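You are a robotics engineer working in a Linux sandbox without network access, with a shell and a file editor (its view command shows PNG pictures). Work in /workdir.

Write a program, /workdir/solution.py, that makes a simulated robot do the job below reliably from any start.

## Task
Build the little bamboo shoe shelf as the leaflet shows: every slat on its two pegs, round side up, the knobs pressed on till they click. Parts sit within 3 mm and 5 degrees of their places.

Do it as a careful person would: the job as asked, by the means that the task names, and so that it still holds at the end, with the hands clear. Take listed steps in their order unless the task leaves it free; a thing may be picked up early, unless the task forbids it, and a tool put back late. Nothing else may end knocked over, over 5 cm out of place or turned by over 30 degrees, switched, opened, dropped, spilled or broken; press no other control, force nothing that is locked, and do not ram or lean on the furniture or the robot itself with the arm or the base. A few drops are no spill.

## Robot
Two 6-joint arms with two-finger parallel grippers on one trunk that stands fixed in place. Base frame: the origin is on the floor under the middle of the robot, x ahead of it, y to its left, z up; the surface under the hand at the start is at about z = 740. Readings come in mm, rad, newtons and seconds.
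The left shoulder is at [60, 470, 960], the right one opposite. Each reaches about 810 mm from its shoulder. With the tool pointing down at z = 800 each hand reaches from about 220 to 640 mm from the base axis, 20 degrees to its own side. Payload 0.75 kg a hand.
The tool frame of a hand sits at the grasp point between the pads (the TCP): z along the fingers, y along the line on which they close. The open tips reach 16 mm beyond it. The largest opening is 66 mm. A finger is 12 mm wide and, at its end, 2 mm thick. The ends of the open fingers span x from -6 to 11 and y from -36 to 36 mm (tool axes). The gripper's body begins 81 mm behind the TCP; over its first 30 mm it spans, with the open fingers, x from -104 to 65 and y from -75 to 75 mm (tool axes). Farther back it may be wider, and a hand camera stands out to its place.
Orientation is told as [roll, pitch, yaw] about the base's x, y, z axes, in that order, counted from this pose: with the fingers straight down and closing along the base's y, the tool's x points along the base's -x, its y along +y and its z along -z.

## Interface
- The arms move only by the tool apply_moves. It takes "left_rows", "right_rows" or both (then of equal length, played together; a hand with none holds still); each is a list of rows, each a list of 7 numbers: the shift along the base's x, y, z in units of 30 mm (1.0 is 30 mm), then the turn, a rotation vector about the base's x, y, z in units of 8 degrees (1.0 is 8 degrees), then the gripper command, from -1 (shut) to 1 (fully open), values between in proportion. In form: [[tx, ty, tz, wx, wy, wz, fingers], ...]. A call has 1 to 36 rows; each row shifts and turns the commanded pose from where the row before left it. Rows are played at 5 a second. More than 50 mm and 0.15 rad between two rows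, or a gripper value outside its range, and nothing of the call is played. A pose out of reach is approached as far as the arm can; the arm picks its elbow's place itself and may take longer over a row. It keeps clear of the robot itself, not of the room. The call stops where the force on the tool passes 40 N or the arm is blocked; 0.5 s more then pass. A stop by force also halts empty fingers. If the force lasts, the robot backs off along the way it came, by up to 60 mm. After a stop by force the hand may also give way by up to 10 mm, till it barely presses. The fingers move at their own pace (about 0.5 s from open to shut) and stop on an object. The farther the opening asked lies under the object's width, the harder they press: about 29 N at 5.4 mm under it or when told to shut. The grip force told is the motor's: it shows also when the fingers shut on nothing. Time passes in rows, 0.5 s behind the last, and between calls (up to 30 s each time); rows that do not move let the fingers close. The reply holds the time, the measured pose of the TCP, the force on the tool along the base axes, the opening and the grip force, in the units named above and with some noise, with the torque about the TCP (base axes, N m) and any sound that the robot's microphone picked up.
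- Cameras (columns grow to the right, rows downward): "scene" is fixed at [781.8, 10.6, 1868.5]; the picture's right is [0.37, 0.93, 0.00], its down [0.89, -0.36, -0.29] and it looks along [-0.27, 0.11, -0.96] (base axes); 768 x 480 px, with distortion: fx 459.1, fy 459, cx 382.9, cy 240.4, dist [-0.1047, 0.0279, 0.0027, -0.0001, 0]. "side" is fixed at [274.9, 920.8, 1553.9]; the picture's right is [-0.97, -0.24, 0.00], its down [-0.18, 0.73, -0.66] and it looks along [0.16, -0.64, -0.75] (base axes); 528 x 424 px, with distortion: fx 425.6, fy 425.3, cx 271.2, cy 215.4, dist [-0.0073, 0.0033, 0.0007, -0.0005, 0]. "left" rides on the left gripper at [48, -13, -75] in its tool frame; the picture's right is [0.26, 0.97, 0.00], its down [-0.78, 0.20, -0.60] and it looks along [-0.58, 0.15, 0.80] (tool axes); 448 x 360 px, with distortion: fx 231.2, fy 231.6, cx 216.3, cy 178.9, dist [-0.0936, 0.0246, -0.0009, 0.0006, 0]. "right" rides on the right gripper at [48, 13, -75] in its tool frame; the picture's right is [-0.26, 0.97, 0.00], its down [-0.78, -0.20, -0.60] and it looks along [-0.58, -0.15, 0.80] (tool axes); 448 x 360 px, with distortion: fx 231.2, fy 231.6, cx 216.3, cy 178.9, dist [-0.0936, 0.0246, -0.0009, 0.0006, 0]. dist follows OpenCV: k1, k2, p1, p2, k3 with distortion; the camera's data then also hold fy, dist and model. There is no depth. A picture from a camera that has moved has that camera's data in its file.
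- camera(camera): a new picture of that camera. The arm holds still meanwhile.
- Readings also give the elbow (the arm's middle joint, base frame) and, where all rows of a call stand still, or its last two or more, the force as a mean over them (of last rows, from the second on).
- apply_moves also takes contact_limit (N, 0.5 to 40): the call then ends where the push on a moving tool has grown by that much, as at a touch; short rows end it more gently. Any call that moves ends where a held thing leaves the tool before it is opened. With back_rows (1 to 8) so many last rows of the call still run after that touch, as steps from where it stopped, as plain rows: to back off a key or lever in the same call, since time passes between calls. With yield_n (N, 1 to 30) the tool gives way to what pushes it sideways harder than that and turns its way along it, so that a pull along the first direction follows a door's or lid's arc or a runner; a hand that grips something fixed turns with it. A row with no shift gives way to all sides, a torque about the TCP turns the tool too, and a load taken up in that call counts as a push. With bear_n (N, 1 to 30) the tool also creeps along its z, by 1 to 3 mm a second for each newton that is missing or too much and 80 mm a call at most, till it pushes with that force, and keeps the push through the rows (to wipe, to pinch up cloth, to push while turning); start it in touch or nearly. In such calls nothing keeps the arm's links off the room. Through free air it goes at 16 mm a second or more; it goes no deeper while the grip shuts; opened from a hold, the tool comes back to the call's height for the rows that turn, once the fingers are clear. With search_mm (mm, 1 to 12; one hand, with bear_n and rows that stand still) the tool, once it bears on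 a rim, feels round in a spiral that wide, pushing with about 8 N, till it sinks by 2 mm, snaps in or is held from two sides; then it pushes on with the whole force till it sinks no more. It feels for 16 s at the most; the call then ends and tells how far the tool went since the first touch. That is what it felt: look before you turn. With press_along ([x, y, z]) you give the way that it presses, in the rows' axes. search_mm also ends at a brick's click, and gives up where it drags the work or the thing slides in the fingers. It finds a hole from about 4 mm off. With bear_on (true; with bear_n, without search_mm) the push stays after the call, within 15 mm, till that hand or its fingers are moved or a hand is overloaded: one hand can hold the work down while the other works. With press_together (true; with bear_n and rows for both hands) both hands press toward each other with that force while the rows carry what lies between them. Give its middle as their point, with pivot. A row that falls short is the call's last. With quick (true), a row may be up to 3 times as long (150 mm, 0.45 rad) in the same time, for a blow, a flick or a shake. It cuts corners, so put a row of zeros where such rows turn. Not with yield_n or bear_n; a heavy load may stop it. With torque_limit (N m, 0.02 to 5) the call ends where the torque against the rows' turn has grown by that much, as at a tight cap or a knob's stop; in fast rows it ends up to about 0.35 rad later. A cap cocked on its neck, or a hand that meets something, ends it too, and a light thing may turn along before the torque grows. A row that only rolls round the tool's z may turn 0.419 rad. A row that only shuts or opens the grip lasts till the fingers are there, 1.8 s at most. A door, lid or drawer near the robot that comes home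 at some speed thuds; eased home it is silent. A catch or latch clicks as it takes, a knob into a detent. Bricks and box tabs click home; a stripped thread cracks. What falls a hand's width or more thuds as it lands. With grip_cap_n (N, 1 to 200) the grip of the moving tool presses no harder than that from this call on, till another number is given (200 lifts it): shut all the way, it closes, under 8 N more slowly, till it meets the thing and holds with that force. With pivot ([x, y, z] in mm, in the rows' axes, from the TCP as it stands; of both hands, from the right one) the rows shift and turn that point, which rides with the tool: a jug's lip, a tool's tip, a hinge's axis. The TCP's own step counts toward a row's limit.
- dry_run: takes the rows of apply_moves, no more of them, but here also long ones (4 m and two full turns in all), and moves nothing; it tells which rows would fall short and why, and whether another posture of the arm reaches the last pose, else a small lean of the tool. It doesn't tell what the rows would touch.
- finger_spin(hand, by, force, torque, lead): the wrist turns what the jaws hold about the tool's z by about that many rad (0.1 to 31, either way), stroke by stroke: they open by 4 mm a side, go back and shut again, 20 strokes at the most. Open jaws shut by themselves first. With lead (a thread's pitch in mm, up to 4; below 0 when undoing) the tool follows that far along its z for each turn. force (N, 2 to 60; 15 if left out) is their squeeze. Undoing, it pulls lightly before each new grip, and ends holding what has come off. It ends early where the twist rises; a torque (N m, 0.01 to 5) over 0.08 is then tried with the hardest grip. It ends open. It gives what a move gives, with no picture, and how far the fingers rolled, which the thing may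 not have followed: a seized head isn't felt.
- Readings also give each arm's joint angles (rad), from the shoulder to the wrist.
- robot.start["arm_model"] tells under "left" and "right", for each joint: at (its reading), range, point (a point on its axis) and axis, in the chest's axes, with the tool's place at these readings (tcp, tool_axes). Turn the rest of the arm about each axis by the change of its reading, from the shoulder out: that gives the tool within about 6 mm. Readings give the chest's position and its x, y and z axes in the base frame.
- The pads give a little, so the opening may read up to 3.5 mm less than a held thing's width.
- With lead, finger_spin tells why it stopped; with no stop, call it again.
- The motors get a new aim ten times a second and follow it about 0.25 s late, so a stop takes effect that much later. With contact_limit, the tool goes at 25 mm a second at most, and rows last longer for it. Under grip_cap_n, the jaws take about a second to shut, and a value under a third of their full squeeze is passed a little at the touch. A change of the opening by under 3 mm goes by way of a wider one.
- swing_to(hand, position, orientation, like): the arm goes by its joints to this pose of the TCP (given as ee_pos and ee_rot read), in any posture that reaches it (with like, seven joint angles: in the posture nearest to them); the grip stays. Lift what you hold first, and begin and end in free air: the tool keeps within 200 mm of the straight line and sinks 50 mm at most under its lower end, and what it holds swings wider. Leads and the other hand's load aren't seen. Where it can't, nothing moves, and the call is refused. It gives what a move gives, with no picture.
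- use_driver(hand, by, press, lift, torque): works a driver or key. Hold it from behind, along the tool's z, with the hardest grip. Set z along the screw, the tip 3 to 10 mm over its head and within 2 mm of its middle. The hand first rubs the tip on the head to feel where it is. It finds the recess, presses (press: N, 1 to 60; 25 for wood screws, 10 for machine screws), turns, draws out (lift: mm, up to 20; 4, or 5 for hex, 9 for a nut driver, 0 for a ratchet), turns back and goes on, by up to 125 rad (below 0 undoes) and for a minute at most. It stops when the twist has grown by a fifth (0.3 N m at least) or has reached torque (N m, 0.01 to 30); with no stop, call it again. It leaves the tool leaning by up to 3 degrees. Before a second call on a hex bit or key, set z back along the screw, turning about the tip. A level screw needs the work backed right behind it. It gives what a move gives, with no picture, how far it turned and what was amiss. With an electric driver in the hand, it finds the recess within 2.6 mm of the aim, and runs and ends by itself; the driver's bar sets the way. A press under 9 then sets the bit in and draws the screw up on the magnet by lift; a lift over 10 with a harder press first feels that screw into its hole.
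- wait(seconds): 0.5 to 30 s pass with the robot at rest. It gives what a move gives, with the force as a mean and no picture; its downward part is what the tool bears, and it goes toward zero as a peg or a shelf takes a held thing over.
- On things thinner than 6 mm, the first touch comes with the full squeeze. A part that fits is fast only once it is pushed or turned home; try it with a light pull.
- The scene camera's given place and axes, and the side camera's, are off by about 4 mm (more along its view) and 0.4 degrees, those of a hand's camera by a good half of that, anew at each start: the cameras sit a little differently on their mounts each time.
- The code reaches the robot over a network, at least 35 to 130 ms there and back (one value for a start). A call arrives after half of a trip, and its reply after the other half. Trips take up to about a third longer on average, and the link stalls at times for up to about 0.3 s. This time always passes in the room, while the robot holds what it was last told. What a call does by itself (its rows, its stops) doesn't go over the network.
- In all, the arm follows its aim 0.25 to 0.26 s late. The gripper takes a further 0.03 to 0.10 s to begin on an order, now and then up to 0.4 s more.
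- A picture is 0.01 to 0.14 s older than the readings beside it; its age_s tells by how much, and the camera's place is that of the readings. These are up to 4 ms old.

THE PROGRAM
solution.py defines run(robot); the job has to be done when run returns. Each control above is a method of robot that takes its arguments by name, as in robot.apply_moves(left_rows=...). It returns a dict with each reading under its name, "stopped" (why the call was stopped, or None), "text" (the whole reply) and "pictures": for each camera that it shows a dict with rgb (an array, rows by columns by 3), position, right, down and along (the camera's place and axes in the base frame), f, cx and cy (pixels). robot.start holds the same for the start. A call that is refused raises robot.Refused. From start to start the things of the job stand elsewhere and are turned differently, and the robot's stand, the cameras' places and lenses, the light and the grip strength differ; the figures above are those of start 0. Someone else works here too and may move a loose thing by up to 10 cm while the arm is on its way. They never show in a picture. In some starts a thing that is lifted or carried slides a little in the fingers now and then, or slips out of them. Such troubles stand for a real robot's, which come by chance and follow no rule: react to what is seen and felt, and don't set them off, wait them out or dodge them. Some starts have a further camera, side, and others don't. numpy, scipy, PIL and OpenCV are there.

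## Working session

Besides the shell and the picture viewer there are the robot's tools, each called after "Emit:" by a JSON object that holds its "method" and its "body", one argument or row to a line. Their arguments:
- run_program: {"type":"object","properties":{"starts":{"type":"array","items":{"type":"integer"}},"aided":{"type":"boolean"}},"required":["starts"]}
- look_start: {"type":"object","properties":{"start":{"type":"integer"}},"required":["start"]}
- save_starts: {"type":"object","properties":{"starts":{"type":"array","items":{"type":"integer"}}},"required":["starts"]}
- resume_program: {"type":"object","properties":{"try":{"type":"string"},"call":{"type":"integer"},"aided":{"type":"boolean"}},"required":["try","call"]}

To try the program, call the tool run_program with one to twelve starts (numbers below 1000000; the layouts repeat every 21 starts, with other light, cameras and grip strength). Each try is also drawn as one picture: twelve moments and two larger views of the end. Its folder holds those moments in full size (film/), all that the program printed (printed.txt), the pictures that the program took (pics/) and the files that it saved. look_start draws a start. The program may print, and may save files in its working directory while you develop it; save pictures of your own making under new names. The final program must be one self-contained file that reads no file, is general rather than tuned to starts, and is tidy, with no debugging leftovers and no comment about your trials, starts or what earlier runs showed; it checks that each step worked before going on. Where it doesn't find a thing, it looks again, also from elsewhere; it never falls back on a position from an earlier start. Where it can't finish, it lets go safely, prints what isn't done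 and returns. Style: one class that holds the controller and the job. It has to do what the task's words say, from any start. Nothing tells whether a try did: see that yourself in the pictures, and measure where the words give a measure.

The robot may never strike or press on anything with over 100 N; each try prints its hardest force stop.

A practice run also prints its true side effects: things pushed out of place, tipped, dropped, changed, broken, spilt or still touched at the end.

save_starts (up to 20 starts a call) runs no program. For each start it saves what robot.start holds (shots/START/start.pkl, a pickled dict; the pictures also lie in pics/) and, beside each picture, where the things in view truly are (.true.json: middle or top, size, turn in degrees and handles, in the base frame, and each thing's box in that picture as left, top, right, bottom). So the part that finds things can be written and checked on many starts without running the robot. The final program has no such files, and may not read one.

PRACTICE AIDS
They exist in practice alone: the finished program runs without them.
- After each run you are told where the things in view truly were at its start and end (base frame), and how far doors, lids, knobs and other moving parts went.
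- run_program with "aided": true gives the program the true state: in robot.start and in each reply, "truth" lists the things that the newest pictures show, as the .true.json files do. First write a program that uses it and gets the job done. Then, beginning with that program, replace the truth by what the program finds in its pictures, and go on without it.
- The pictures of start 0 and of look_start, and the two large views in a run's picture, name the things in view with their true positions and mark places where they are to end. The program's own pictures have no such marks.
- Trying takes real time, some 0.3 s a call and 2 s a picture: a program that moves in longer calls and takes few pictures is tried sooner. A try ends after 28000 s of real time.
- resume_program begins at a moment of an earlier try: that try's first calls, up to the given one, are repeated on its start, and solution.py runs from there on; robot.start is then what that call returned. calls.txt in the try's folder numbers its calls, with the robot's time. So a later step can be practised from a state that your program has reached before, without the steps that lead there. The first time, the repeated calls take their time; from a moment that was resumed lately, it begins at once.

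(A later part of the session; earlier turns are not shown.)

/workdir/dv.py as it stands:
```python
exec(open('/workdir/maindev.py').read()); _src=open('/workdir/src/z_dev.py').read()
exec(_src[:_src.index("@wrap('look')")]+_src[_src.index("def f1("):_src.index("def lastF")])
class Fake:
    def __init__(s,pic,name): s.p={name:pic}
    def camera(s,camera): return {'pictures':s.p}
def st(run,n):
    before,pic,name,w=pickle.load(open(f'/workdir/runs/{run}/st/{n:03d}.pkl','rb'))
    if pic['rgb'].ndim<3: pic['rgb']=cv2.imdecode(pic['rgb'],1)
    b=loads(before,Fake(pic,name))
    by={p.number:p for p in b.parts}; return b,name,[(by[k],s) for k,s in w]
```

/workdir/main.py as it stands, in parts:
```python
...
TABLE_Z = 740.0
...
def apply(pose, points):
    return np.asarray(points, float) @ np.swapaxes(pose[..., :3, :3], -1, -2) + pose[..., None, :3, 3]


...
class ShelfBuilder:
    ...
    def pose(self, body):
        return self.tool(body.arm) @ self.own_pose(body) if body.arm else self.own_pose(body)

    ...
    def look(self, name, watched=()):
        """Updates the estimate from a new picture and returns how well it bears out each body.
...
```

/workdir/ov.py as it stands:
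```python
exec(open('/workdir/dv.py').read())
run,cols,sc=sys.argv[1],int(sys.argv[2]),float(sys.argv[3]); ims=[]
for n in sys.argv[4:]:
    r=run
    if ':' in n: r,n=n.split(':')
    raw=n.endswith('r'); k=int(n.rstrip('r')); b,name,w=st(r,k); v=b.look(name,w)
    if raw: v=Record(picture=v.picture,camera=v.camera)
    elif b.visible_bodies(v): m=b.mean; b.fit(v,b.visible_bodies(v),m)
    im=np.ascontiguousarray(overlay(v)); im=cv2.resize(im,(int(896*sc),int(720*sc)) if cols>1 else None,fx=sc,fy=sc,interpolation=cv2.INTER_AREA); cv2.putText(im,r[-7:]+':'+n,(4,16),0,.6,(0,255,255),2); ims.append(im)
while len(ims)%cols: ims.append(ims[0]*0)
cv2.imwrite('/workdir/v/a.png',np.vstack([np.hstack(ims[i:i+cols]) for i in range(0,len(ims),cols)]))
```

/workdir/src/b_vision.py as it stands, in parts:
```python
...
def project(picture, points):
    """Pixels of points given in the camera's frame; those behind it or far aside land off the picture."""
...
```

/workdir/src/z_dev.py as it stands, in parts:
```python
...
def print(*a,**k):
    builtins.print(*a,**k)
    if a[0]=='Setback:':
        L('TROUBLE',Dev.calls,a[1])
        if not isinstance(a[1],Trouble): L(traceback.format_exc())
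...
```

```bash
cd /workdir && cat src/c_state.py
```

```text
# ---------------------------------------------------------------- the builder

def doubt(along=0.0, across=None, up=None, roll=0.0, pitch=None, yaw=None):
    """Standard deviations of a pose; those left out repeat the first of their three."""
    return np.array([along, along if across is None else across, along if up is None else up,
                     roll, roll if pitch is None else pitch, roll if yaw is None else yaw])


ON_TABLE = doubt(4, up=0.15, roll=0.002, yaw=0.04)
ASTRAY = doubt(4, up=5, roll=0.07)
JOSTLE = doubt(0.7, up=0.05, roll=0.0005, yaw=0.004)
# How far seated parts may move at a touch, and the play that they have on what bears them.
SWAY = {"post": doubt(roll=0.016, yaw=0), "rail": doubt(4, up=0.05, yaw=0.03), "knob": doubt(4, up=0),
        "slat": doubt(4, up=0, yaw=0.06)}
PLAY = {"post": 5.0, "rail": 0.6, "knob": 0.3, "slat": 0.4}
# How far a held part may have slid and swung between the pads, and how far it swings when it meets something.
IN_HAND = {kind: doubt(slide, 0.4, roll=0.015, pitch=swing)
           for kind, slide, swing in (("slat", 7, 0.1), ("rail", 4, 0.05), ("post", 3, 0.05), ("knob", 2, 0.02))}
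SWING = {"slat": 0.004, "rail": 0.012, "post": 0.03, "knob": 0.01}
ARM_WANDER = doubt(0.5, roll=0.002)
MOST_MOVES, MOST_SETBACKS, MOST_LEEWAY = 110, 24, 4.5


class Trouble(Exception):
    """A step did not work out; the job goes on from what is then seen."""


class ShelfBuilder:
    def __init__(self, robot):
        self.robot = robot
        self.models, self.grasps = models(), {kind: grasp_table(kind) for kind in WIDTH}
        self.mean, self.cov, self.random = np.zeros(0), np.zeros((0, 0)), np.random.default_rng(0)
        self.cameras = {name: self.new_camera(picture, camera_pose(picture), doubt(3, roll=0.005))
                        for name, picture in robot.start["pictures"].items() if name in ("scene", "side")}
        self.arms = [self.new_arm("left", 1), self.new_arm("right", -1)]
        counts = {"frame": 1, "holder": 1, "post": 4, "rail": 2, "slat": 10, "knob": 4}
        self.parts = [self.new_body(kind, None, doubt()) for kind, count in counts.items() for _ in range(count)]
        self.frame, self.holder = self.parts[:2]
        self.steps = self.leaflet_steps()
        self.holder_seats = [self.new_seat("post", self.holder, shift(0, (k - 1.5) * HOLDER_PITCH, 7))
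                             for k in range(4)]
        self.seats = sum(self.steps, self.holder_seats)
        for post, seat in zip(self.parts[2:], self.holder_seats):
            post.seat, seat.part = seat, post
        self.leaflets, self.keep_clear, self.clutter, self.table_front = [], [], None, None
        self.current, self.heard, self.phantoms, self.lookalikes, self.ready = self.frame, "", [], 0, False

    def new_arm(self, name, side):
        start, chain = self.robot.start, self.robot.start["arm_model"][name]
        tool = self.read_tool(start, name)
        shoulder = shift(*np.add(start["chest position"], chain["point"][1]).round())
        angles = joint_angles(inv(shoulder) @ tool)
        arm = Record(name=name, side=side, shoulder=shoulder, angles=angles, command=tool, way=np.zeros(6),
                     opening=start[name + "_opening"], asked=FULL_OPENING, parked=False,
                     load=None, picked_at=None, aim=None, offset=self.new_unknowns([0.04] * 6),
                     flex=self.new_unknowns([0, 0.005, 0.006, 0.012, 0.012, 0]),
                     base=self.new_unknowns(doubt(2, roll=0.004)), wander=self.new_unknowns(ARM_WANDER))
        mount = inv(tool) @ camera_pose(start["pictures"][name])
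        self.cameras[name] = self.new_camera(start["pictures"][name], mount, doubt(2.5, roll=0.005), arm)
        arm.fingers = [self.new_body(kind, shift(y=way * arm.opening / 2), doubt(0.5, roll=0.003), arm)
                       for kind, way in (("finger-", -1), ("finger+", 1))]
        return arm

    def new_camera(self, picture, pose, spread, arm=None):
        """Besides its pose, a camera has an unknown swell (pixels) of each material's outline."""
        camera, glare = self.new_body("camera", pose, spread, arm), np.mean(picture["rgb"] > 250)
        camera.swell = self.new_unknowns((0.12 + 2 * glare) * (np.arange(len(COLOURS)) != TABLE))
        return camera

    def new_body(self, kind, pose, spread, arm=None):
        """Anything with a pose: in the base frame or, if an arm bears it, in that arm's tool frame."""
        return Record(kind=kind, shape=self.models.get(kind), home=pose, slot=self.new_unknowns(spread), arm=arm,
                      number=len(self.mean), seat=None, lost=pose is None, strayed=False, sighted=False,
                      setbacks=0, moves=0, leeway=0.0, regrets={})

    @staticmethod
    def new_seat(kind, base, place, anchors=()):
        """A part's place on the frame or holder; anchors are the (seat, point) pairs that it goes onto."""
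        return Record(kind=kind, base=base, place=place, anchors=anchors, part=None, name=(base.kind, *place[:3, 3]))

    def leaflet_steps(self):
        frame, rows = self.frame, np.arange(-2, 3) * PEG_PITCH
        shoulder = FRAME_TOP - POST_FOOT + POST_SHOULDER
        tip, peg = (0, 0, POST_LENGTH), RAIL_TOP + PEG_LENGTH
        lower = [self.new_seat("slat", frame, shift(0, y, FRAME_TOP)) for y in rows]
        posts = [self.new_seat("post", frame, shift(x, y, FRAME_TOP - POST_FOOT))
                 for x in (RAIL_X, -RAIL_X) for y in (-HOLE_Y, HOLE_Y)]
        rails = [self.new_seat("rail", frame, shift(pair[0].place[0, 3], 0, shoulder), [(post, tip) for post in pair])
                 for pair in (posts[:2], posts[2:])]
        knobs = [self.new_seat("knob", frame, shift(*post.place[:2, 3], shoulder + RAIL_TOP), [(post, tip)])
                 for post in posts]
        upper = [self.new_seat("slat", frame, shift(0, y, shoulder + RAIL_TOP), [(rail, (0, y, peg)) for rail in rails])
                 for y in rows]
        return [lower, posts, rails, knobs, upper]

    # ------------------------------------------------------------ what is known

    def new_unknowns(self, spread):
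        slot = slice(len(self.mean), len(self.mean) + len(spread))
        self.mean, self.cov = np.pad(self.mean, (0, len(spread))), np.pad(self.cov, (0, len(spread)))
        self.cov[slot, slot] = np.diag(np.square(spread))
        return slot

    def true_links(self, arm, angles):
        bent = angles + self.mean[arm.offset] + self.mean[arm.flex] * gravity_torques(angles)
        shoulder = nudge(arm.shoulder, self.mean[arm.base])
        return [shoulder @ frame for frame in links(bent)]

    def tool(self, arm):
        return nudge(self.true_links(arm, arm.angles)[-1], self.mean[arm.wander])

    def angles_for(self, arm, tool):
        """The joint readings at which the tool truly has this pose."""
        wander = nudge(np.eye(4), -self.mean[arm.wander])
        tool = np.array(tool)
        tool[..., :3, :3], tool[..., :3, 3] = wander[:3, :3] @ tool[..., :3, :3], tool[..., :3, 3] + wander[:3, 3]
        angles = joint_angles(inv(nudge(arm.shoulder, self.mean[arm.base])) @ tool) - self.mean[arm.offset]
        return angles - self.mean[arm.flex] * gravity_torques(angles - self.mean[arm.flex] * gravity_torques(angles))

    def own_pose(self, body):
        return nudge(body.home, self.mean[body.slot])

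    def pose(self, body):
        return self.tool(body.arm) @ self.own_pose(body) if body.arm else self.own_pose(body)

    def tool_twist(self, arm):
        frames, twist = self.true_links(arm, arm.angles), np.zeros((6, len(self.mean)))
        axes = np.array(joint_axes(frames))
        joints = np.c_[np.cross([frame[:3, 3] for frame in frames[:6]], axes), axes].T
        twist[:, arm.offset], twist[:, arm.flex] = joints, joints * gravity_torques(arm.angles)
        twist[:, arm.base], twist[:, arm.wander] = to_twist(arm.shoulder[:3, 3]), to_twist(frames[-1][:3, 3])
        return twist

    def twist(self, body):
        """How the body's pose in the base frame depends on the unknowns."""
        twist = self.tool_twist(body.arm) if body.arm else np.zeros((6, len(self.mean)))
        twist[:, body.slot] = to_twist(self.pose(body)[:3, 3], self.tool(body.arm)[:3, :3] if body.arm else np.eye(3))
        return twist

    def set_pose(self, body, pose, spread, link=None):
        """Starts a body afresh; link tells how its error follows from the errors of the other unknowns."""
        link = np.zeros((6, len(self.mean))) if link is None else link
        shared = link @ self.cov
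        self.cov[body.slot], self.cov[:, body.slot] = shared, shared.T
        self.cov[body.slot, body.slot] = shared @ link.T + np.diag(np.square(spread))
        body.home, body.lost, self.mean[body.slot] = pose, False, 0

    def family(self, body):
        return [body] + [seat.part for seat in self.seats if seat.base is body and seat.part]

    def loosen(self, body, spread):
        """Allows that a body has moved a little, together with all that sits on it."""
        effect, centre = np.zeros((len(self.mean), 6)), PAD if body.arm else self.own_pose(body)[:3, 3]
        for member in self.family(body):
            effect[member.slot] = solve(to_twist(self.own_pose(member)[:3, 3]), to_twist(centre))
        self.cov += (effect * np.square(spread)) @ effect.T

    def tie(self, seat, other, point, play):
        """Takes in that a point of another part is, but for some play, where the seat's part expects it."""
        own = apply(inv(seat.place) @ (other.seat.place if other.seat else shift()), [point])[0]
        places = apply(self.pose(seat.part), [own])[0], apply(self.pose(other), [point])[0]
        rows = solve(to_twist(places[0]), self.twist(seat.part) - self.twist(other))[:2]
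        gain = solve(rows @ self.cov @ rows.T + play ** 2 * np.eye(2), rows @ self.cov).T
        self.mean, self.cov = self.mean + gain @ (places[1] - places[0])[:2], self.cov - gain @ (rows @ self.cov)

    def sway(self, touched):
        """Allows that the posts under a seat have leant in their holes, taking along all that they bear."""
        seats = [seat for step in self.steps[1:] for seat in step
                 if seat.part and touched.anchors and seat.place[X, 3] * touched.place[X, 3] >= 0]
        for seat in seats:
            self.loosen(seat.part, SWAY[seat.kind])
        for seat in seats:
            for support, point in seat.anchors:
                if support.part:
                    self.tie(seat, support.part, point, PLAY[seat.kind])
            if not seat.anchors:
                self.tie(seat, self.frame, seat.place[:3, 3] + [0, 0, POST_LENGTH], PLAY[seat.kind])

    def put_in_seat(self, part, seat, pose=None):
        pose = self.seat_pose(seat) if pose is None else pose
        play = doubt(0.7, up=0.3, roll=0.006, yaw=0.006)
        part.arm, part.seat, seat.part = None, seat, part
        self.set_pose(part, pose, play, solve(to_twist(pose[:3, 3]), self.twist(seat.base)))

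    def unseat(self, part):
        if part.seat:
            part.seat.part, part.seat = None, None

    def lose(self, part):
        self.unseat(part)
        for member in self.family(part):
            member.lost, member.strayed, member.sighted = True, True, False

    def dismiss(self, part, pose):
        """Takes a part as lost; if it was never seen from close by, something else at this pose passed for it."""
        if not part.sighted:
            self.phantoms.append((part.kind, pose))
        self.lose(part)

    @staticmethod
    def on_table(part, pose):
        """Whether a part with this pose rests on the table in one of its usual ways."""
        return any(abs(pose[Z, 3] - TABLE_Z - rest[Z, 3]) < 2 and norm(pose[Z, :3] - rest[Z, :3]) < 0.045
                   for rest in rests(part.kind))

    def seat_pose(self, seat):
        """Where a part has to go, given how the parts that it rests on really stand."""
        base = self.pose(seat.base)
        pose = base @ seat.place
        if seat.anchors and all(support.part for support, _ in seat.anchors):
            drawn = np.array([apply(base @ support.place, [point])[0] for support, point in seat.anchors])
            real = np.array([apply(self.pose(support.part), [point])[0] for support, point in seat.anchors])
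            yaw = np.cross(unit(drawn[1] - drawn[0]), unit(real[1] - real[0]))[Z] if len(real) > 1 else 0
            pose = nudge(pose, [*(real - drawn).mean(0)[:2], 0, 0, 0, yaw])
        return pose

    # ------------------------------------------------------------ looking

    def take_picture(self, name):
        reply = self.robot.camera(camera=name)
        self.heard += reply.get("heard", "")
        picture, camera = reply["pictures"][name], self.cameras[name]
        image, palette = balanced(picture, self.pose(camera))
        return Record(picture=picture, camera=camera, image=image, palette=palette, gradients={})

    def visible_bodies(self, view):
        return [part for part in self.parts if not part.lost] + (view.camera.arm.fingers if view.camera.arm else [])

    def outlines(self, view, chosen, spacing=3):
        """Outline points of the chosen bodies, with their places in the base frame."""
        numbers = [body.number for body in chosen]
        bodies = chosen + [body for body in self.visible_bodies(view) if body.number not in numbers]
        scene = [(body.shape, self.pose(body)) for body in bodies]
        return outline(view, self.pose(view.camera), scene, spacing, range(len(chosen)))

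    def edge_points(self, edges, bodies):
        poses = np.array([self.pose(body) for body in bodies])[edges.owner]
        return apply(poses, edges.local[:, None])[:, 0]

    def fit(self, view, bodies, prior):
        """Moves the estimate from the prior till the bodies' outlines lie on the picture's edges.

        Returns the covariance that results and, for each body, how well the picture bears it out.
        """
        for stage in range(3):
            edges = self.outlines(view, bodies) if stage != 1 else edges
            if len(edges.owner) < 10:
                return self.cov, {}
            pixels, slopes = pixel_slopes(view, self.pose(view.camera), self.edge_points(edges, bodies), edges.normal)
            rows, camera_twist = np.zeros((len(pixels), len(prior))), self.twist(view.camera)
            for index in np.unique(edges.owner):
                rows[edges.owner == index] = slopes[edges.owner == index] @ (self.twist(bodies[index]) - camera_twist)
            swell = np.eye(len(COLOURS))[edges.material] - np.eye(len(COLOURS))[edges.behind]
            rows[:, view.camera.swell] = swell
            pixels = pixels + (swell @ self.mean[view.camera.swell])[:, None] * edges.normal
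            blur = np.maximum(1, edges.scale / 3)
            unsure = np.sqrt(np.abs(((rows @ self.cov) * rows).sum(1)))
            reach = np.clip(3 * unsure, 2.5 * blur, (12, 5, 2.5)[stage] * blur)
            offsets, clarity = edge_offsets(view, edges, pixels, reach)
            group = edges.owner * len(COLOURS) + edges.material
            trust = clarity / (0.35 ** 2 + 0.1 ** 2 * np.bincount(group)[group]) / blur ** 2
            step = np.zeros(len(prior))
            for softness in (1, 0.5, 0.3, 0.25, 0.25):
                weighted = rows.T * trust / (1 + np.square((offsets - rows @ step) / (softness * reach)))
                gain = np.eye(len(prior)) + self.cov @ (weighted @ rows)
                step = prior - self.mean + solve(gain, self.cov @ (weighted @ (offsets + rows @ (self.mean - prior))))
            self.mean = self.mean + step
        misfit = (offsets - rows @ step) / blur
        good = (clarity > 0.25) & (np.abs(misfit) < 1.3)
        # In the score, small features such as holes and ends weigh more than long sides.
        feature, support = 3 * group + edges.direction, {}
        quality, weight = good * np.exp(-np.square(misfit)), (np.bincount(feature)[feature] + 8) ** -0.7
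        for index in np.unique(edges.owner):
            mine = edges.owner == index
            if mine.sum() >= 10:
                support[bodies[index].number] = Record(share=good[mine].mean(), points=mine.sum(),
                                                       score=np.average(quality[mine], weights=weight[mine]))
        cov = solve(gain, self.cov)
        return (cov + cov.T) / 2, support

    def seek(self, view, bodies, widen=1.0):
        """Tries many poses of these bodies, moving as one against the camera, and adopts the best."""
        draws = self.random.standard_normal((900, 6)) * (np.arange(900) > 0)[:, None]
        for scale in widen * np.array([1.1, 0.45, 0.2]):
            edges = self.outlines(view, bodies, 6)
            if len(edges.owner) < 6:
                return
            edges = pick_out(edges, slice(None, None, 1 + len(edges.owner) // 250))
            points, camera = self.edge_points(edges, bodies), self.pose(view.camera)
            twist = self.twist(bodies[np.bincount(edges.owner).argmax()]) - self.twist(view.camera)
            spread = twist @ self.cov @ twist.T + np.diag([1e-6] * 3 + [1e-12] * 3)
            guesses = scale * draws @ np.linalg.cholesky(spread).T
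            moved = points + guesses[:, None, :3] + np.cross(guesses[:, None, 3:], points)
            pixels = project(view.picture, apply(inv(camera), moved))
            blur = int(np.clip(np.median(norm(pixels - pixels[0], axis=2)) / 4, 1, 5))
            best = guesses[edge_scores(view, edges, pixels, blur).argmax()]
            self.mean = self.mean + self.cov @ twist.T @ solve(spread, best)

    def look(self, name, watched=()):
        """Updates the estimate from a new picture and returns how well it bears out each body.

        Watched are (body, spread) pairs: a body that doesn't match is sought as far as its spread allows.
        """
        view = self.take_picture(name)
        bodies, prior = self.visible_bodies(view), self.mean
        standing = [body for body in bodies if not body.arm]
        cov, support = self.fit(view, bodies, prior)
        for widen, enough in ((0, 0.83), (1.2, 0.75), (2, 0.7)):
            best = self.mean, cov, support
            if self.agreement(standing, support) > enough:
                break
            if widen:
                self.mean = prior
                self.seek(view, standing, widen)
            cov, support = self.fit(view, bodies, prior)
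            if self.agreement(standing, support) < self.agreement(standing, best[2]):
                self.mean, cov, support = best
        for body, spread in watched:
            if body.number in support and support[body.number].score < 0.68:
                cov, support = self.seek_again(view, body, spread, prior, cov, support)
        view.support = support
        if self.agreement(standing, support) < 0.4:
            self.mean, view.support = prior, {}
            return view
        matched = [body for body in bodies if body.number in support and support[body.number].share > 0.4]
        self.cov = self.fit(view, matched, prior)[0] if len(matched) < len(support) and matched else cov
        return view

    def seek_again(self, view, body, spread, prior, cov, support):
        """Seeks one body more widely, a held one also lower down; the farther off, the better it has to match."""
        mean, before, points = self.mean, self.cov, apply(self.own_pose(body), body.shape.balls[:, :3])
        self.cov = cov.copy()
        self.loosen(body, spread)
        best = Record(score=support[body.number].score, mean=None)
        for sag, widen in [(0, 0), (0, 0.4), (0, 1)] + ([(4, 0), (8, 0)] if body.arm else [(0, 1.5)]):
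            self.mean = mean.copy()
            if sag:
                self.mean[body.slot][:3] -= sag * self.tool(body.arm)[Z, :3]
            if widen:
                self.seek(view, self.family(body), widen)
            new = self.fit(view, self.family(body), mean)[1].get(body.number)
            moved = norm(apply(self.own_pose(body), body.shape.balls[:, :3]) - points, axis=1).max()
            if new and new.share > 0.5 and new.score > 0.45 and new.score - min(0.06 + moved / 50, 0.2) > best.score:
                best = Record(score=new.score - min(0.05 + moved / 50, 0.19), mean=self.mean)
        self.mean, self.cov = mean if best.mean is None else best.mean, before
        if best.mean is None:
            return cov, support
        self.loosen(body, spread)
        return self.fit(view, self.visible_bodies(view), prior)

    @staticmethod
    def agreement(bodies, support):
        seen = [support[body.number] for body in bodies if body.number in support]
        return np.average([s.share for s in seen], weights=[np.sqrt(s.points) for s in seen]) if seen else 1.0

    @staticmethod
    def confirmed(view, body, share=0.5):
        return body.number in view.support and view.support[body.number].share > share
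```

```bash
cd /workdir && export OMP_NUM_THREADS=1 && python3 ov.py 024_start73 3 0.62 169 170 171 172 174r 176r && cat t95.py
```

```text
exec(open('/workdir/dv.py').read())
ims=[]
for a in sys.argv[1:]:
    run,n=a.split(':'); b,name,w=st(run,int(n)); v=b.look(name,w); c=project(v.picture,apply(inv(b.pose(v.camera)),[b.pose(b.frame)[:3,3]+[0,0,120]]))[0].astype(int)
    b.fit(v,b.visible_bodies(v),b.mean)
    for vv in (Record(picture=v.picture,camera=v.camera),v): ims.append(overlay(vv,4)[4*c[1]-280:4*c[1]+280,4*c[0]-400:4*c[0]+400])
cv2.imwrite('v/a.png',np.vstack([np.hstack(ims[i:i+2]) for i in range(0,len(ims),2)]))
```

View /workdir/v/a.png

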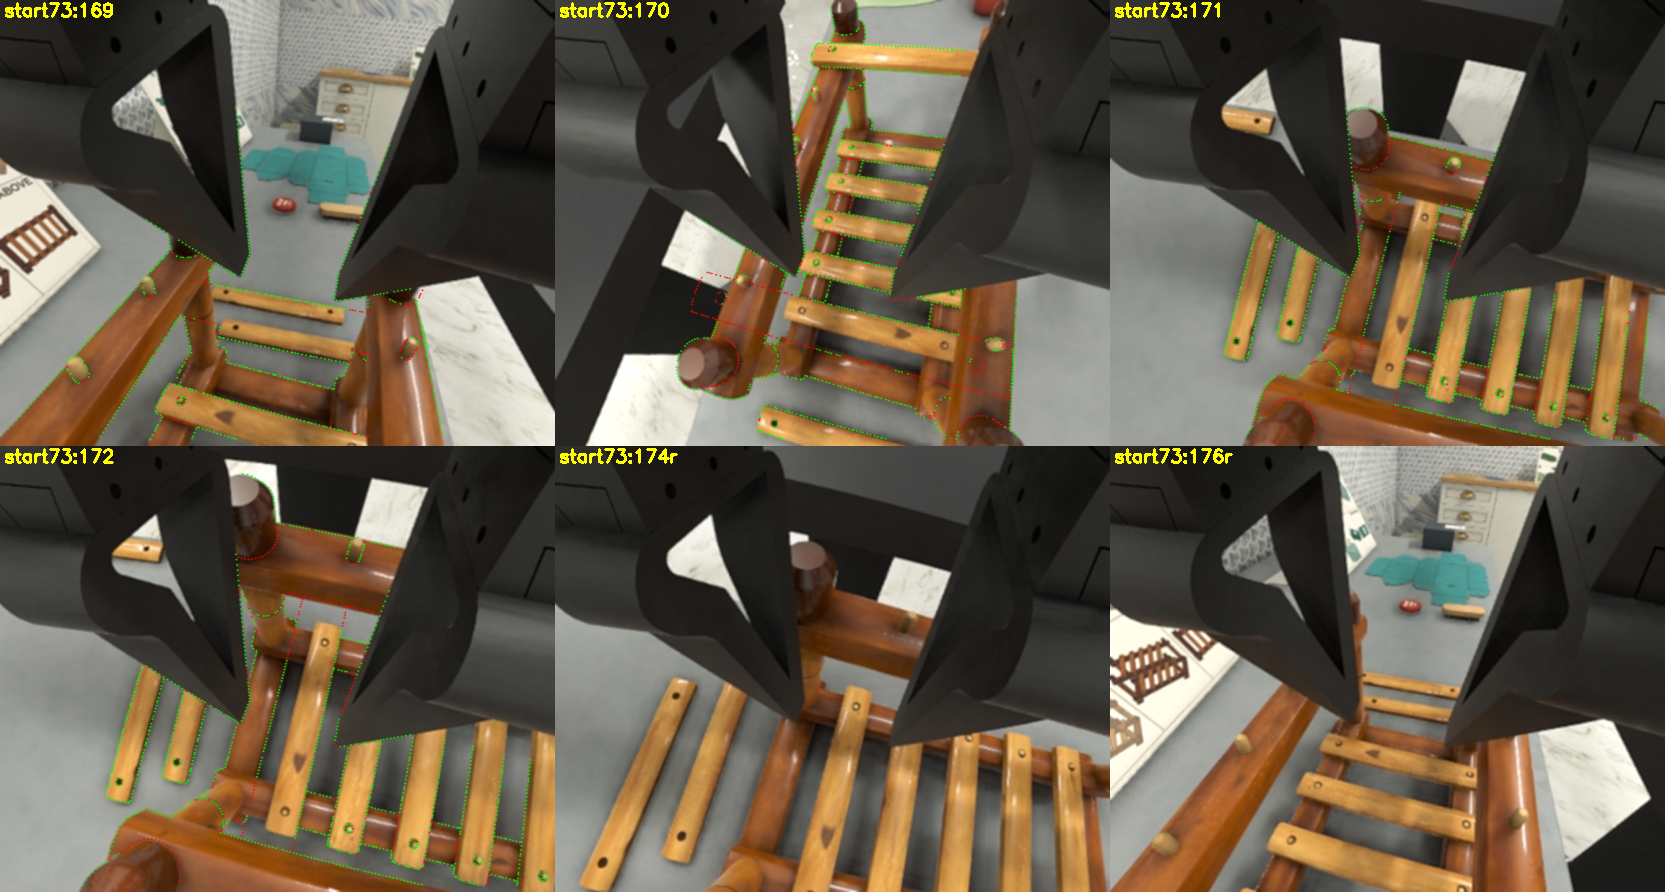

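```bash
cd /workdir && export OMP_NUM_THREADS=1 && cat t99.py; python3 t99.py 024_start73 left 550 557; awk '/PICK c546/,/TROUBLE 555/' runs/024_start73/dev.txt | cut -c1-200; grep -E 'PICK|PUT' runs/024_start73/dev.txt | grep slat40 | head -4; python3 ov.py 024_start73 1 1 167r 168r 2>&1 | tail -1; grep -n 'look#16[0-8]' runs/024_start73/dev.txt | cut -c1-60
```

```text
import pickle,numpy as np,sys
np.set_printoptions(suppress=True,precision=1,linewidth=200)
log=pickle.load(open(f'runs/{sys.argv[1]}/calls.pkl','rb')); s=sys.argv[2]
for i in range(int(sys.argv[3])-1,int(sys.argv[4])):
    k,kw,r=log[i]
    if k=='apply_moves':
        rows=np.array(kw.get(s+'_rows')); print(i+1,r['time_s'],len(rows),(rows[:,:3].sum(0)*30),(rows[:,3:6].sum(0)*8),r[s+'_ee_pos'],np.array(r[s+'_ee_rot'])*57.3,r[s+'_ft_force'],r[s+'_opening'],r.get('heard'))
    else: print(i+1,k,r.get('heard'))
550 camera None
551 1192.3 5 [ -0.7  -1.5 -19.3] [ 0.1 -0.   0.6] [318.2, 351.4, 762.3] [  0.8 -14.2 -98.8] [2.4, 0.3, 4.5] 34.8 None
552 1194.0 4 [0. 0. 0.] [0. 0. 0.] [316.9, 351.6, 761.9] [  0.4 -13.9 -98.3] [-1.1, 0.5, 5.4] 21.7 None
553 1196.4 9 [10.2 -4.4 46.8] [-1.1 -2.3 -0.2] [318.8, 349.3, 798.0] [  0.9 -14.5 -98.8] [-0.8, -0.1, -8.4] 21.7 None
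554 camera None
555 1199.0 34 [  90.8 -156.   150.2] [12.8 10.  97.2] [233.8, 345.9, 905.4] [   3.5  -22.1 -106.6] [-7.3, 1.7, -0.4] 0.2 thud
556 1200.7 4 [0. 0. 0.] [0. 0. 0.] [234.5, 346.1, 904.9] [   3.5  -22.  -106.6] [-6.4, 2.3, -0.3] 37.2 None
557 1202.9 8 [ 3.8 16.6 58.5] [-0.6 -1.5 -0.6] [238.3, 362.4, 958.1] [   3.9  -22.1 -107. ] [2.1, -2.3, -7.3] 37.2 None
PICK c546 slat40 at [303 324 740] left cost 0.2 tcp [-30 0 19] tilt 12 skew 0 rough 0 aside 0.0 t1797
   travel left c546-547 q[-0.22 0.13 2.38 -0.42 0.67 1.84] left [4.3 -4.1 -4.2][0.3 -3.0 -0.2]
  look#165 c548 left agree 0.95 n6 slat40:0.99/0.83/178 0.1s
   sight moved [0.0 0.0 -0.0][-0.0 0.0 0.0]
    to c549 [2.5 -10.3 -38.3][0.1 -3.1 -0.3] left [0.2 1.2 0.4][-0.2 0.1 0.5] F[2 0 5]
  look#166 c550 left agree 0.94 n6 slat40:1.00/0.83/185 0.1s
   sight moved [-0.0 0.0 -0.0][0.0 -0.0 -0.0]
    to c551 [-0.7 -2.7 -19.1][-0.2 0.0 0.4] left [1.1 0.1 -0.1][0.3 0.6 0.1] F[2 0 4]
   opening 0 c552 -> 21.7 32.8
    to c553 [0.0 0.0 32.3][0.0 0.0 0.0] left [-2.5 0.8 -3.2][0.2 0.5 0.1] F[-1 -0 -8]
  look#167 c554 left agree 0.84 n5 slat40:0.96/0.78/164 0.1s
   load moved [-0.7 0.1 0.5][-0.5 0.1 -0.1] open 21.7
PUT c554 slat40 frame[0 50 166] cost 0.0
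  !! 555 {'stopped': 'stopped in row 9 (left hand): the held thing left the tool; the commanded pose is now the measured one', 'heard': 'thud', 'stopped in row 9 (left hand)': 'the held thing left the
TROUBLE 555 the left arm stopped: stopped in row 9 (left hand): the held thing left the tool; the commanded pose is now the measured one
PICK c180 slat40 at [416 -166 740] right cost 15.3 tcp [-26 0 18] tilt 0 skew 0 rough 0 aside 0.0 t553
PUT c188 slat40 table[384 -230 -60] cost 15.3
PICK c197 slat40 at [385 -229 740] left cost 10.2 tcp [-68 0 19] tilt 40 skew 0 rough 0 aside 0.0 t601
PUT c207 slat40 table[304 325 75] cost 5.1
ValueError: all the input array dimensions except for the concatenation axis must match exactly, but along dimension 1, the array at index 0 has size 896 and the array at index 1 has size 1536
681:  look#160 c533 left agree 0.91 n15 frame23:0.90/0.76/29
684:  look#161 c535 left agree 0.93 n14 frame23:0.92/0.82/51
687:  look#162 c539 left agree 0.94 n15 frame23:1.00/0.92/54
692:  look#163 c543 left agree 0.95 n14 frame23:1.00/0.90/52
696:  look#164 c546 left agree 0.91 n15 slat38:0.96/0.74/178
700:  look#165 c548 left agree 0.95 n6 slat40:0.99/0.83/178 
703:  look#166 c550 left agree 0.94 n6 slat40:1.00/0.83/185 
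708:  look#167 c554 left agree 0.84 n5 slat40:0.96/0.78/164 
716:  look#168 c559 scene agree 0.88 n17 holder24:0.53/0.41/
```

```bash
cd /workdir && export OMP_NUM_THREADS=1 && cat > t102.py <<'EOF'
exec(open('/workdir/dv.py').read())
ims=[]
for a in sys.argv[1:]:
    run,n=a.split(':'); b,name,w=st(run,int(n)); v=b.look(name,w); cam=b.pose(v.camera)
    im=np.ascontiguousarray(v.picture['rgb'][:,:,::-1]).copy()
    for x,c in ((200,(0,0,255)),(250,(0,255,255)),(b.table_front or 300,(0,255,0))):
        p=project(v.picture,apply(inv(cam),np.array([[x,y,TABLE_Z] for y in range(-700,701,25)],float)))
        for u in p: cv2.circle(im,(int(u[0]),int(u[1])),1,c,-1)
    print(a,b.table_front); ims.append(im)
while len(ims)%2: ims.append(ims[0]*0)
cv2.imwrite('v/a.png',np.vstack([np.hstack(ims[i:i+2]) for i in range(0,len(ims),2)]))
EOF
python3 t102.py 024_start73:168 024_start75:191 024_start70:1 024_start71:1; cat src/b_vision.py | sed -n 150,244p
```

```text
024_start73:168 283.58271049644037
024_start75:191 296.52825220930475
024_start70:1 None
024_start71:1 None

# ---------------------------------------------------------------- the table seen from above

CELL = 2.5
MAP_X, MAP_Y = np.mgrid[180:860:CELL, -780:780:CELL]
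# Colour from above, height of the top, footprint (x, y, half x, half y) and the yaws to try.
PATTERNS = {
    "frame": ((135, 80, 50), 28, [(way * RAIL_X, 0, 13, 162) for way in (-1, 1)]
              + [(0, way * HOLE_Y, 94, 14) for way in (-1, 1)], np.arange(-40, 41, 2) * DEG),
    "holder": ((165, 122, 80), 25, [(0, 0, 34, 111)], np.arange(-90, 90, 4) * DEG),
    "rail": ((135, 80, 50), 14, [(0, 0, 13, 162)], np.arange(-90, 90, 2) * DEG),
    "slat": ((200, 145, 84), 6, [(0, 0, 85, 11.7)], np.arange(-90, 90, 3) * DEG),
    "post": ((150, 95, 50), 14, [(0, 0, 55, 11.8)], np.arange(-90, 90, 4) * DEG),
    "knob": ((68, 44, 36), 15, [(0, 0, 10.5, 10.5)], [0.0]),
}


def map_pixels(view, camera, height):
    return project(view.picture, apply(inv(camera), np.dstack([MAP_X, MAP_Y, 0 * MAP_X + TABLE_Z + height])))


def likeness(image, colour):
    """How much each pixel looks like this colour, allowing for shade and gloss (0 to 1)."""
    error = image - colour
    spread = np.outer(colour, colour) / 36 + 18 ** 2 + 64 * np.eye(3)
    return np.exp(-(((error @ inv(spread)) * error).sum(-1) / 9) ** 2).astype(np.float32)


def on_map(array, points):
    cells = np.round((points[..., :2] - [MAP_X[0, 0], MAP_Y[0, 0]]) / CELL).astype(int)
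    cells = np.clip(cells, 0, np.array(array.shape) - 1)
    return array[cells[..., 0], cells[..., 1]]


def footprint(rectangles, yaw, grow):
    """Mask of rectangles (x, y, half x, half y), grown and turned, with the origin in its middle."""
    cells = int(max(np.hypot(abs(x) + half_x, abs(y) + half_y) for x, y, half_x, half_y in rectangles) / CELL) + 8
    u, v = np.mgrid[-cells:cells + 1, -cells:cells + 1] * CELL
    u, v = u * np.cos(yaw) + v * np.sin(yaw), v * np.cos(yaw) - u * np.sin(yaw)
    return np.any([(abs(u - x) <= half_x + grow) & (abs(v - y) <= half_y + grow)
                   for x, y, half_x, half_y in rectangles], axis=0)


def match(plan, rectangles, yaws, surround=1.0):
    """For each cell the best score, and its yaw, of a pattern that is filled inside and empty around."""
    best, best_yaw = np.full(plan.shape, -1.0), np.zeros(plan.shape)
    for yaw in yaws:
        core = footprint(rectangles, yaw, -2)
        ring = footprint(rectangles, yaw, 10) & ~footprint(rectangles, yaw, 4)
        kernel = (core / core.sum() - surround * ring / ring.sum()).astype(np.float32)
        score = cv2.filter2D(plan, -1, kernel, borderType=cv2.BORDER_CONSTANT)
        best_yaw[score > best], best = yaw, np.maximum(best, score)
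    return best, best_yaw


def peaks(score, yaws, count, floor, apart=14):
    """Poses on the table at the highest peaks of a score."""
    score, poses = score.copy(), []
    while len(poses) < count and score.max() > floor:
        cell = np.unravel_index(score.argmax(), score.shape)
        poses.append(flat(MAP_X[cell], MAP_Y[cell], yaws[cell]))
        score[np.hypot(MAP_X - MAP_X[cell], MAP_Y - MAP_Y[cell]) < apart] = -1
    return poses


def covered(view, camera, scene):
    """Mask of the picture's pixels that the scene's (shape, pose) pairs take up."""
    mask = np.zeros(view.image.shape[:2], np.float32)
    for shape, pose in scene:
        for solid in shape.solids:
            pixels = project(view.picture, apply(inv(camera) @ pose, solid.corners))
            if pixels.min() > -1000:
                cv2.fillConvexPoly(mask, cv2.convexHull(pixels.round().astype(np.int32)), 1)
    return mask


def leaflet_boxes(view, camera):
    """Boxes (pose, half size) for the white leaflets, which lean away from the robot."""
    pixels = map_pixels(view, camera, 16)
    image = sample(view.image, pixels)
    paper = (image.min(2) > 150) & (np.ptp(image, axis=2) < 0.26 * image.max(2)) & inside(view.picture, pixels)
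    paper = cv2.morphologyEx((paper & (MAP_X > 560)).astype(np.uint8), cv2.MORPH_OPEN, np.ones((3, 3), np.uint8))
    boxes = []
    for contour in cv2.findContours(paper, cv2.RETR_EXTERNAL, cv2.CHAIN_APPROX_SIMPLE)[0]:
        hull = cv2.approxPolyDP(cv2.convexHull(contour), 3, True)[:, 0]
        corners = np.c_[MAP_X[hull[:, 1], 0], MAP_Y[0, hull[:, 0]]]
        sides = [(a, b) for a, b in zip(corners, np.roll(corners, 1, 0))
                 if abs(b[1] - a[1]) > max(90, 1.5 * abs(b[0] - a[0])) and a[0] + b[0] < 2 * corners[:, 0].mean()]
        if sides and cv2.contourArea(hull) > 1200:
            a, b = max(sides, key=lambda side: norm(side[1] - side[0]))
            foot = flat(*(a + b) / 2, np.arctan((a[0] - b[0]) / (b[1] - a[1])), TABLE_Z + 16)
            boxes.append((foot @ turn(Y, 30 * DEG) @ shift(12, 0, 140), np.array([16, norm(b - a) / 2 + 8, 160])))
    return boxes
```

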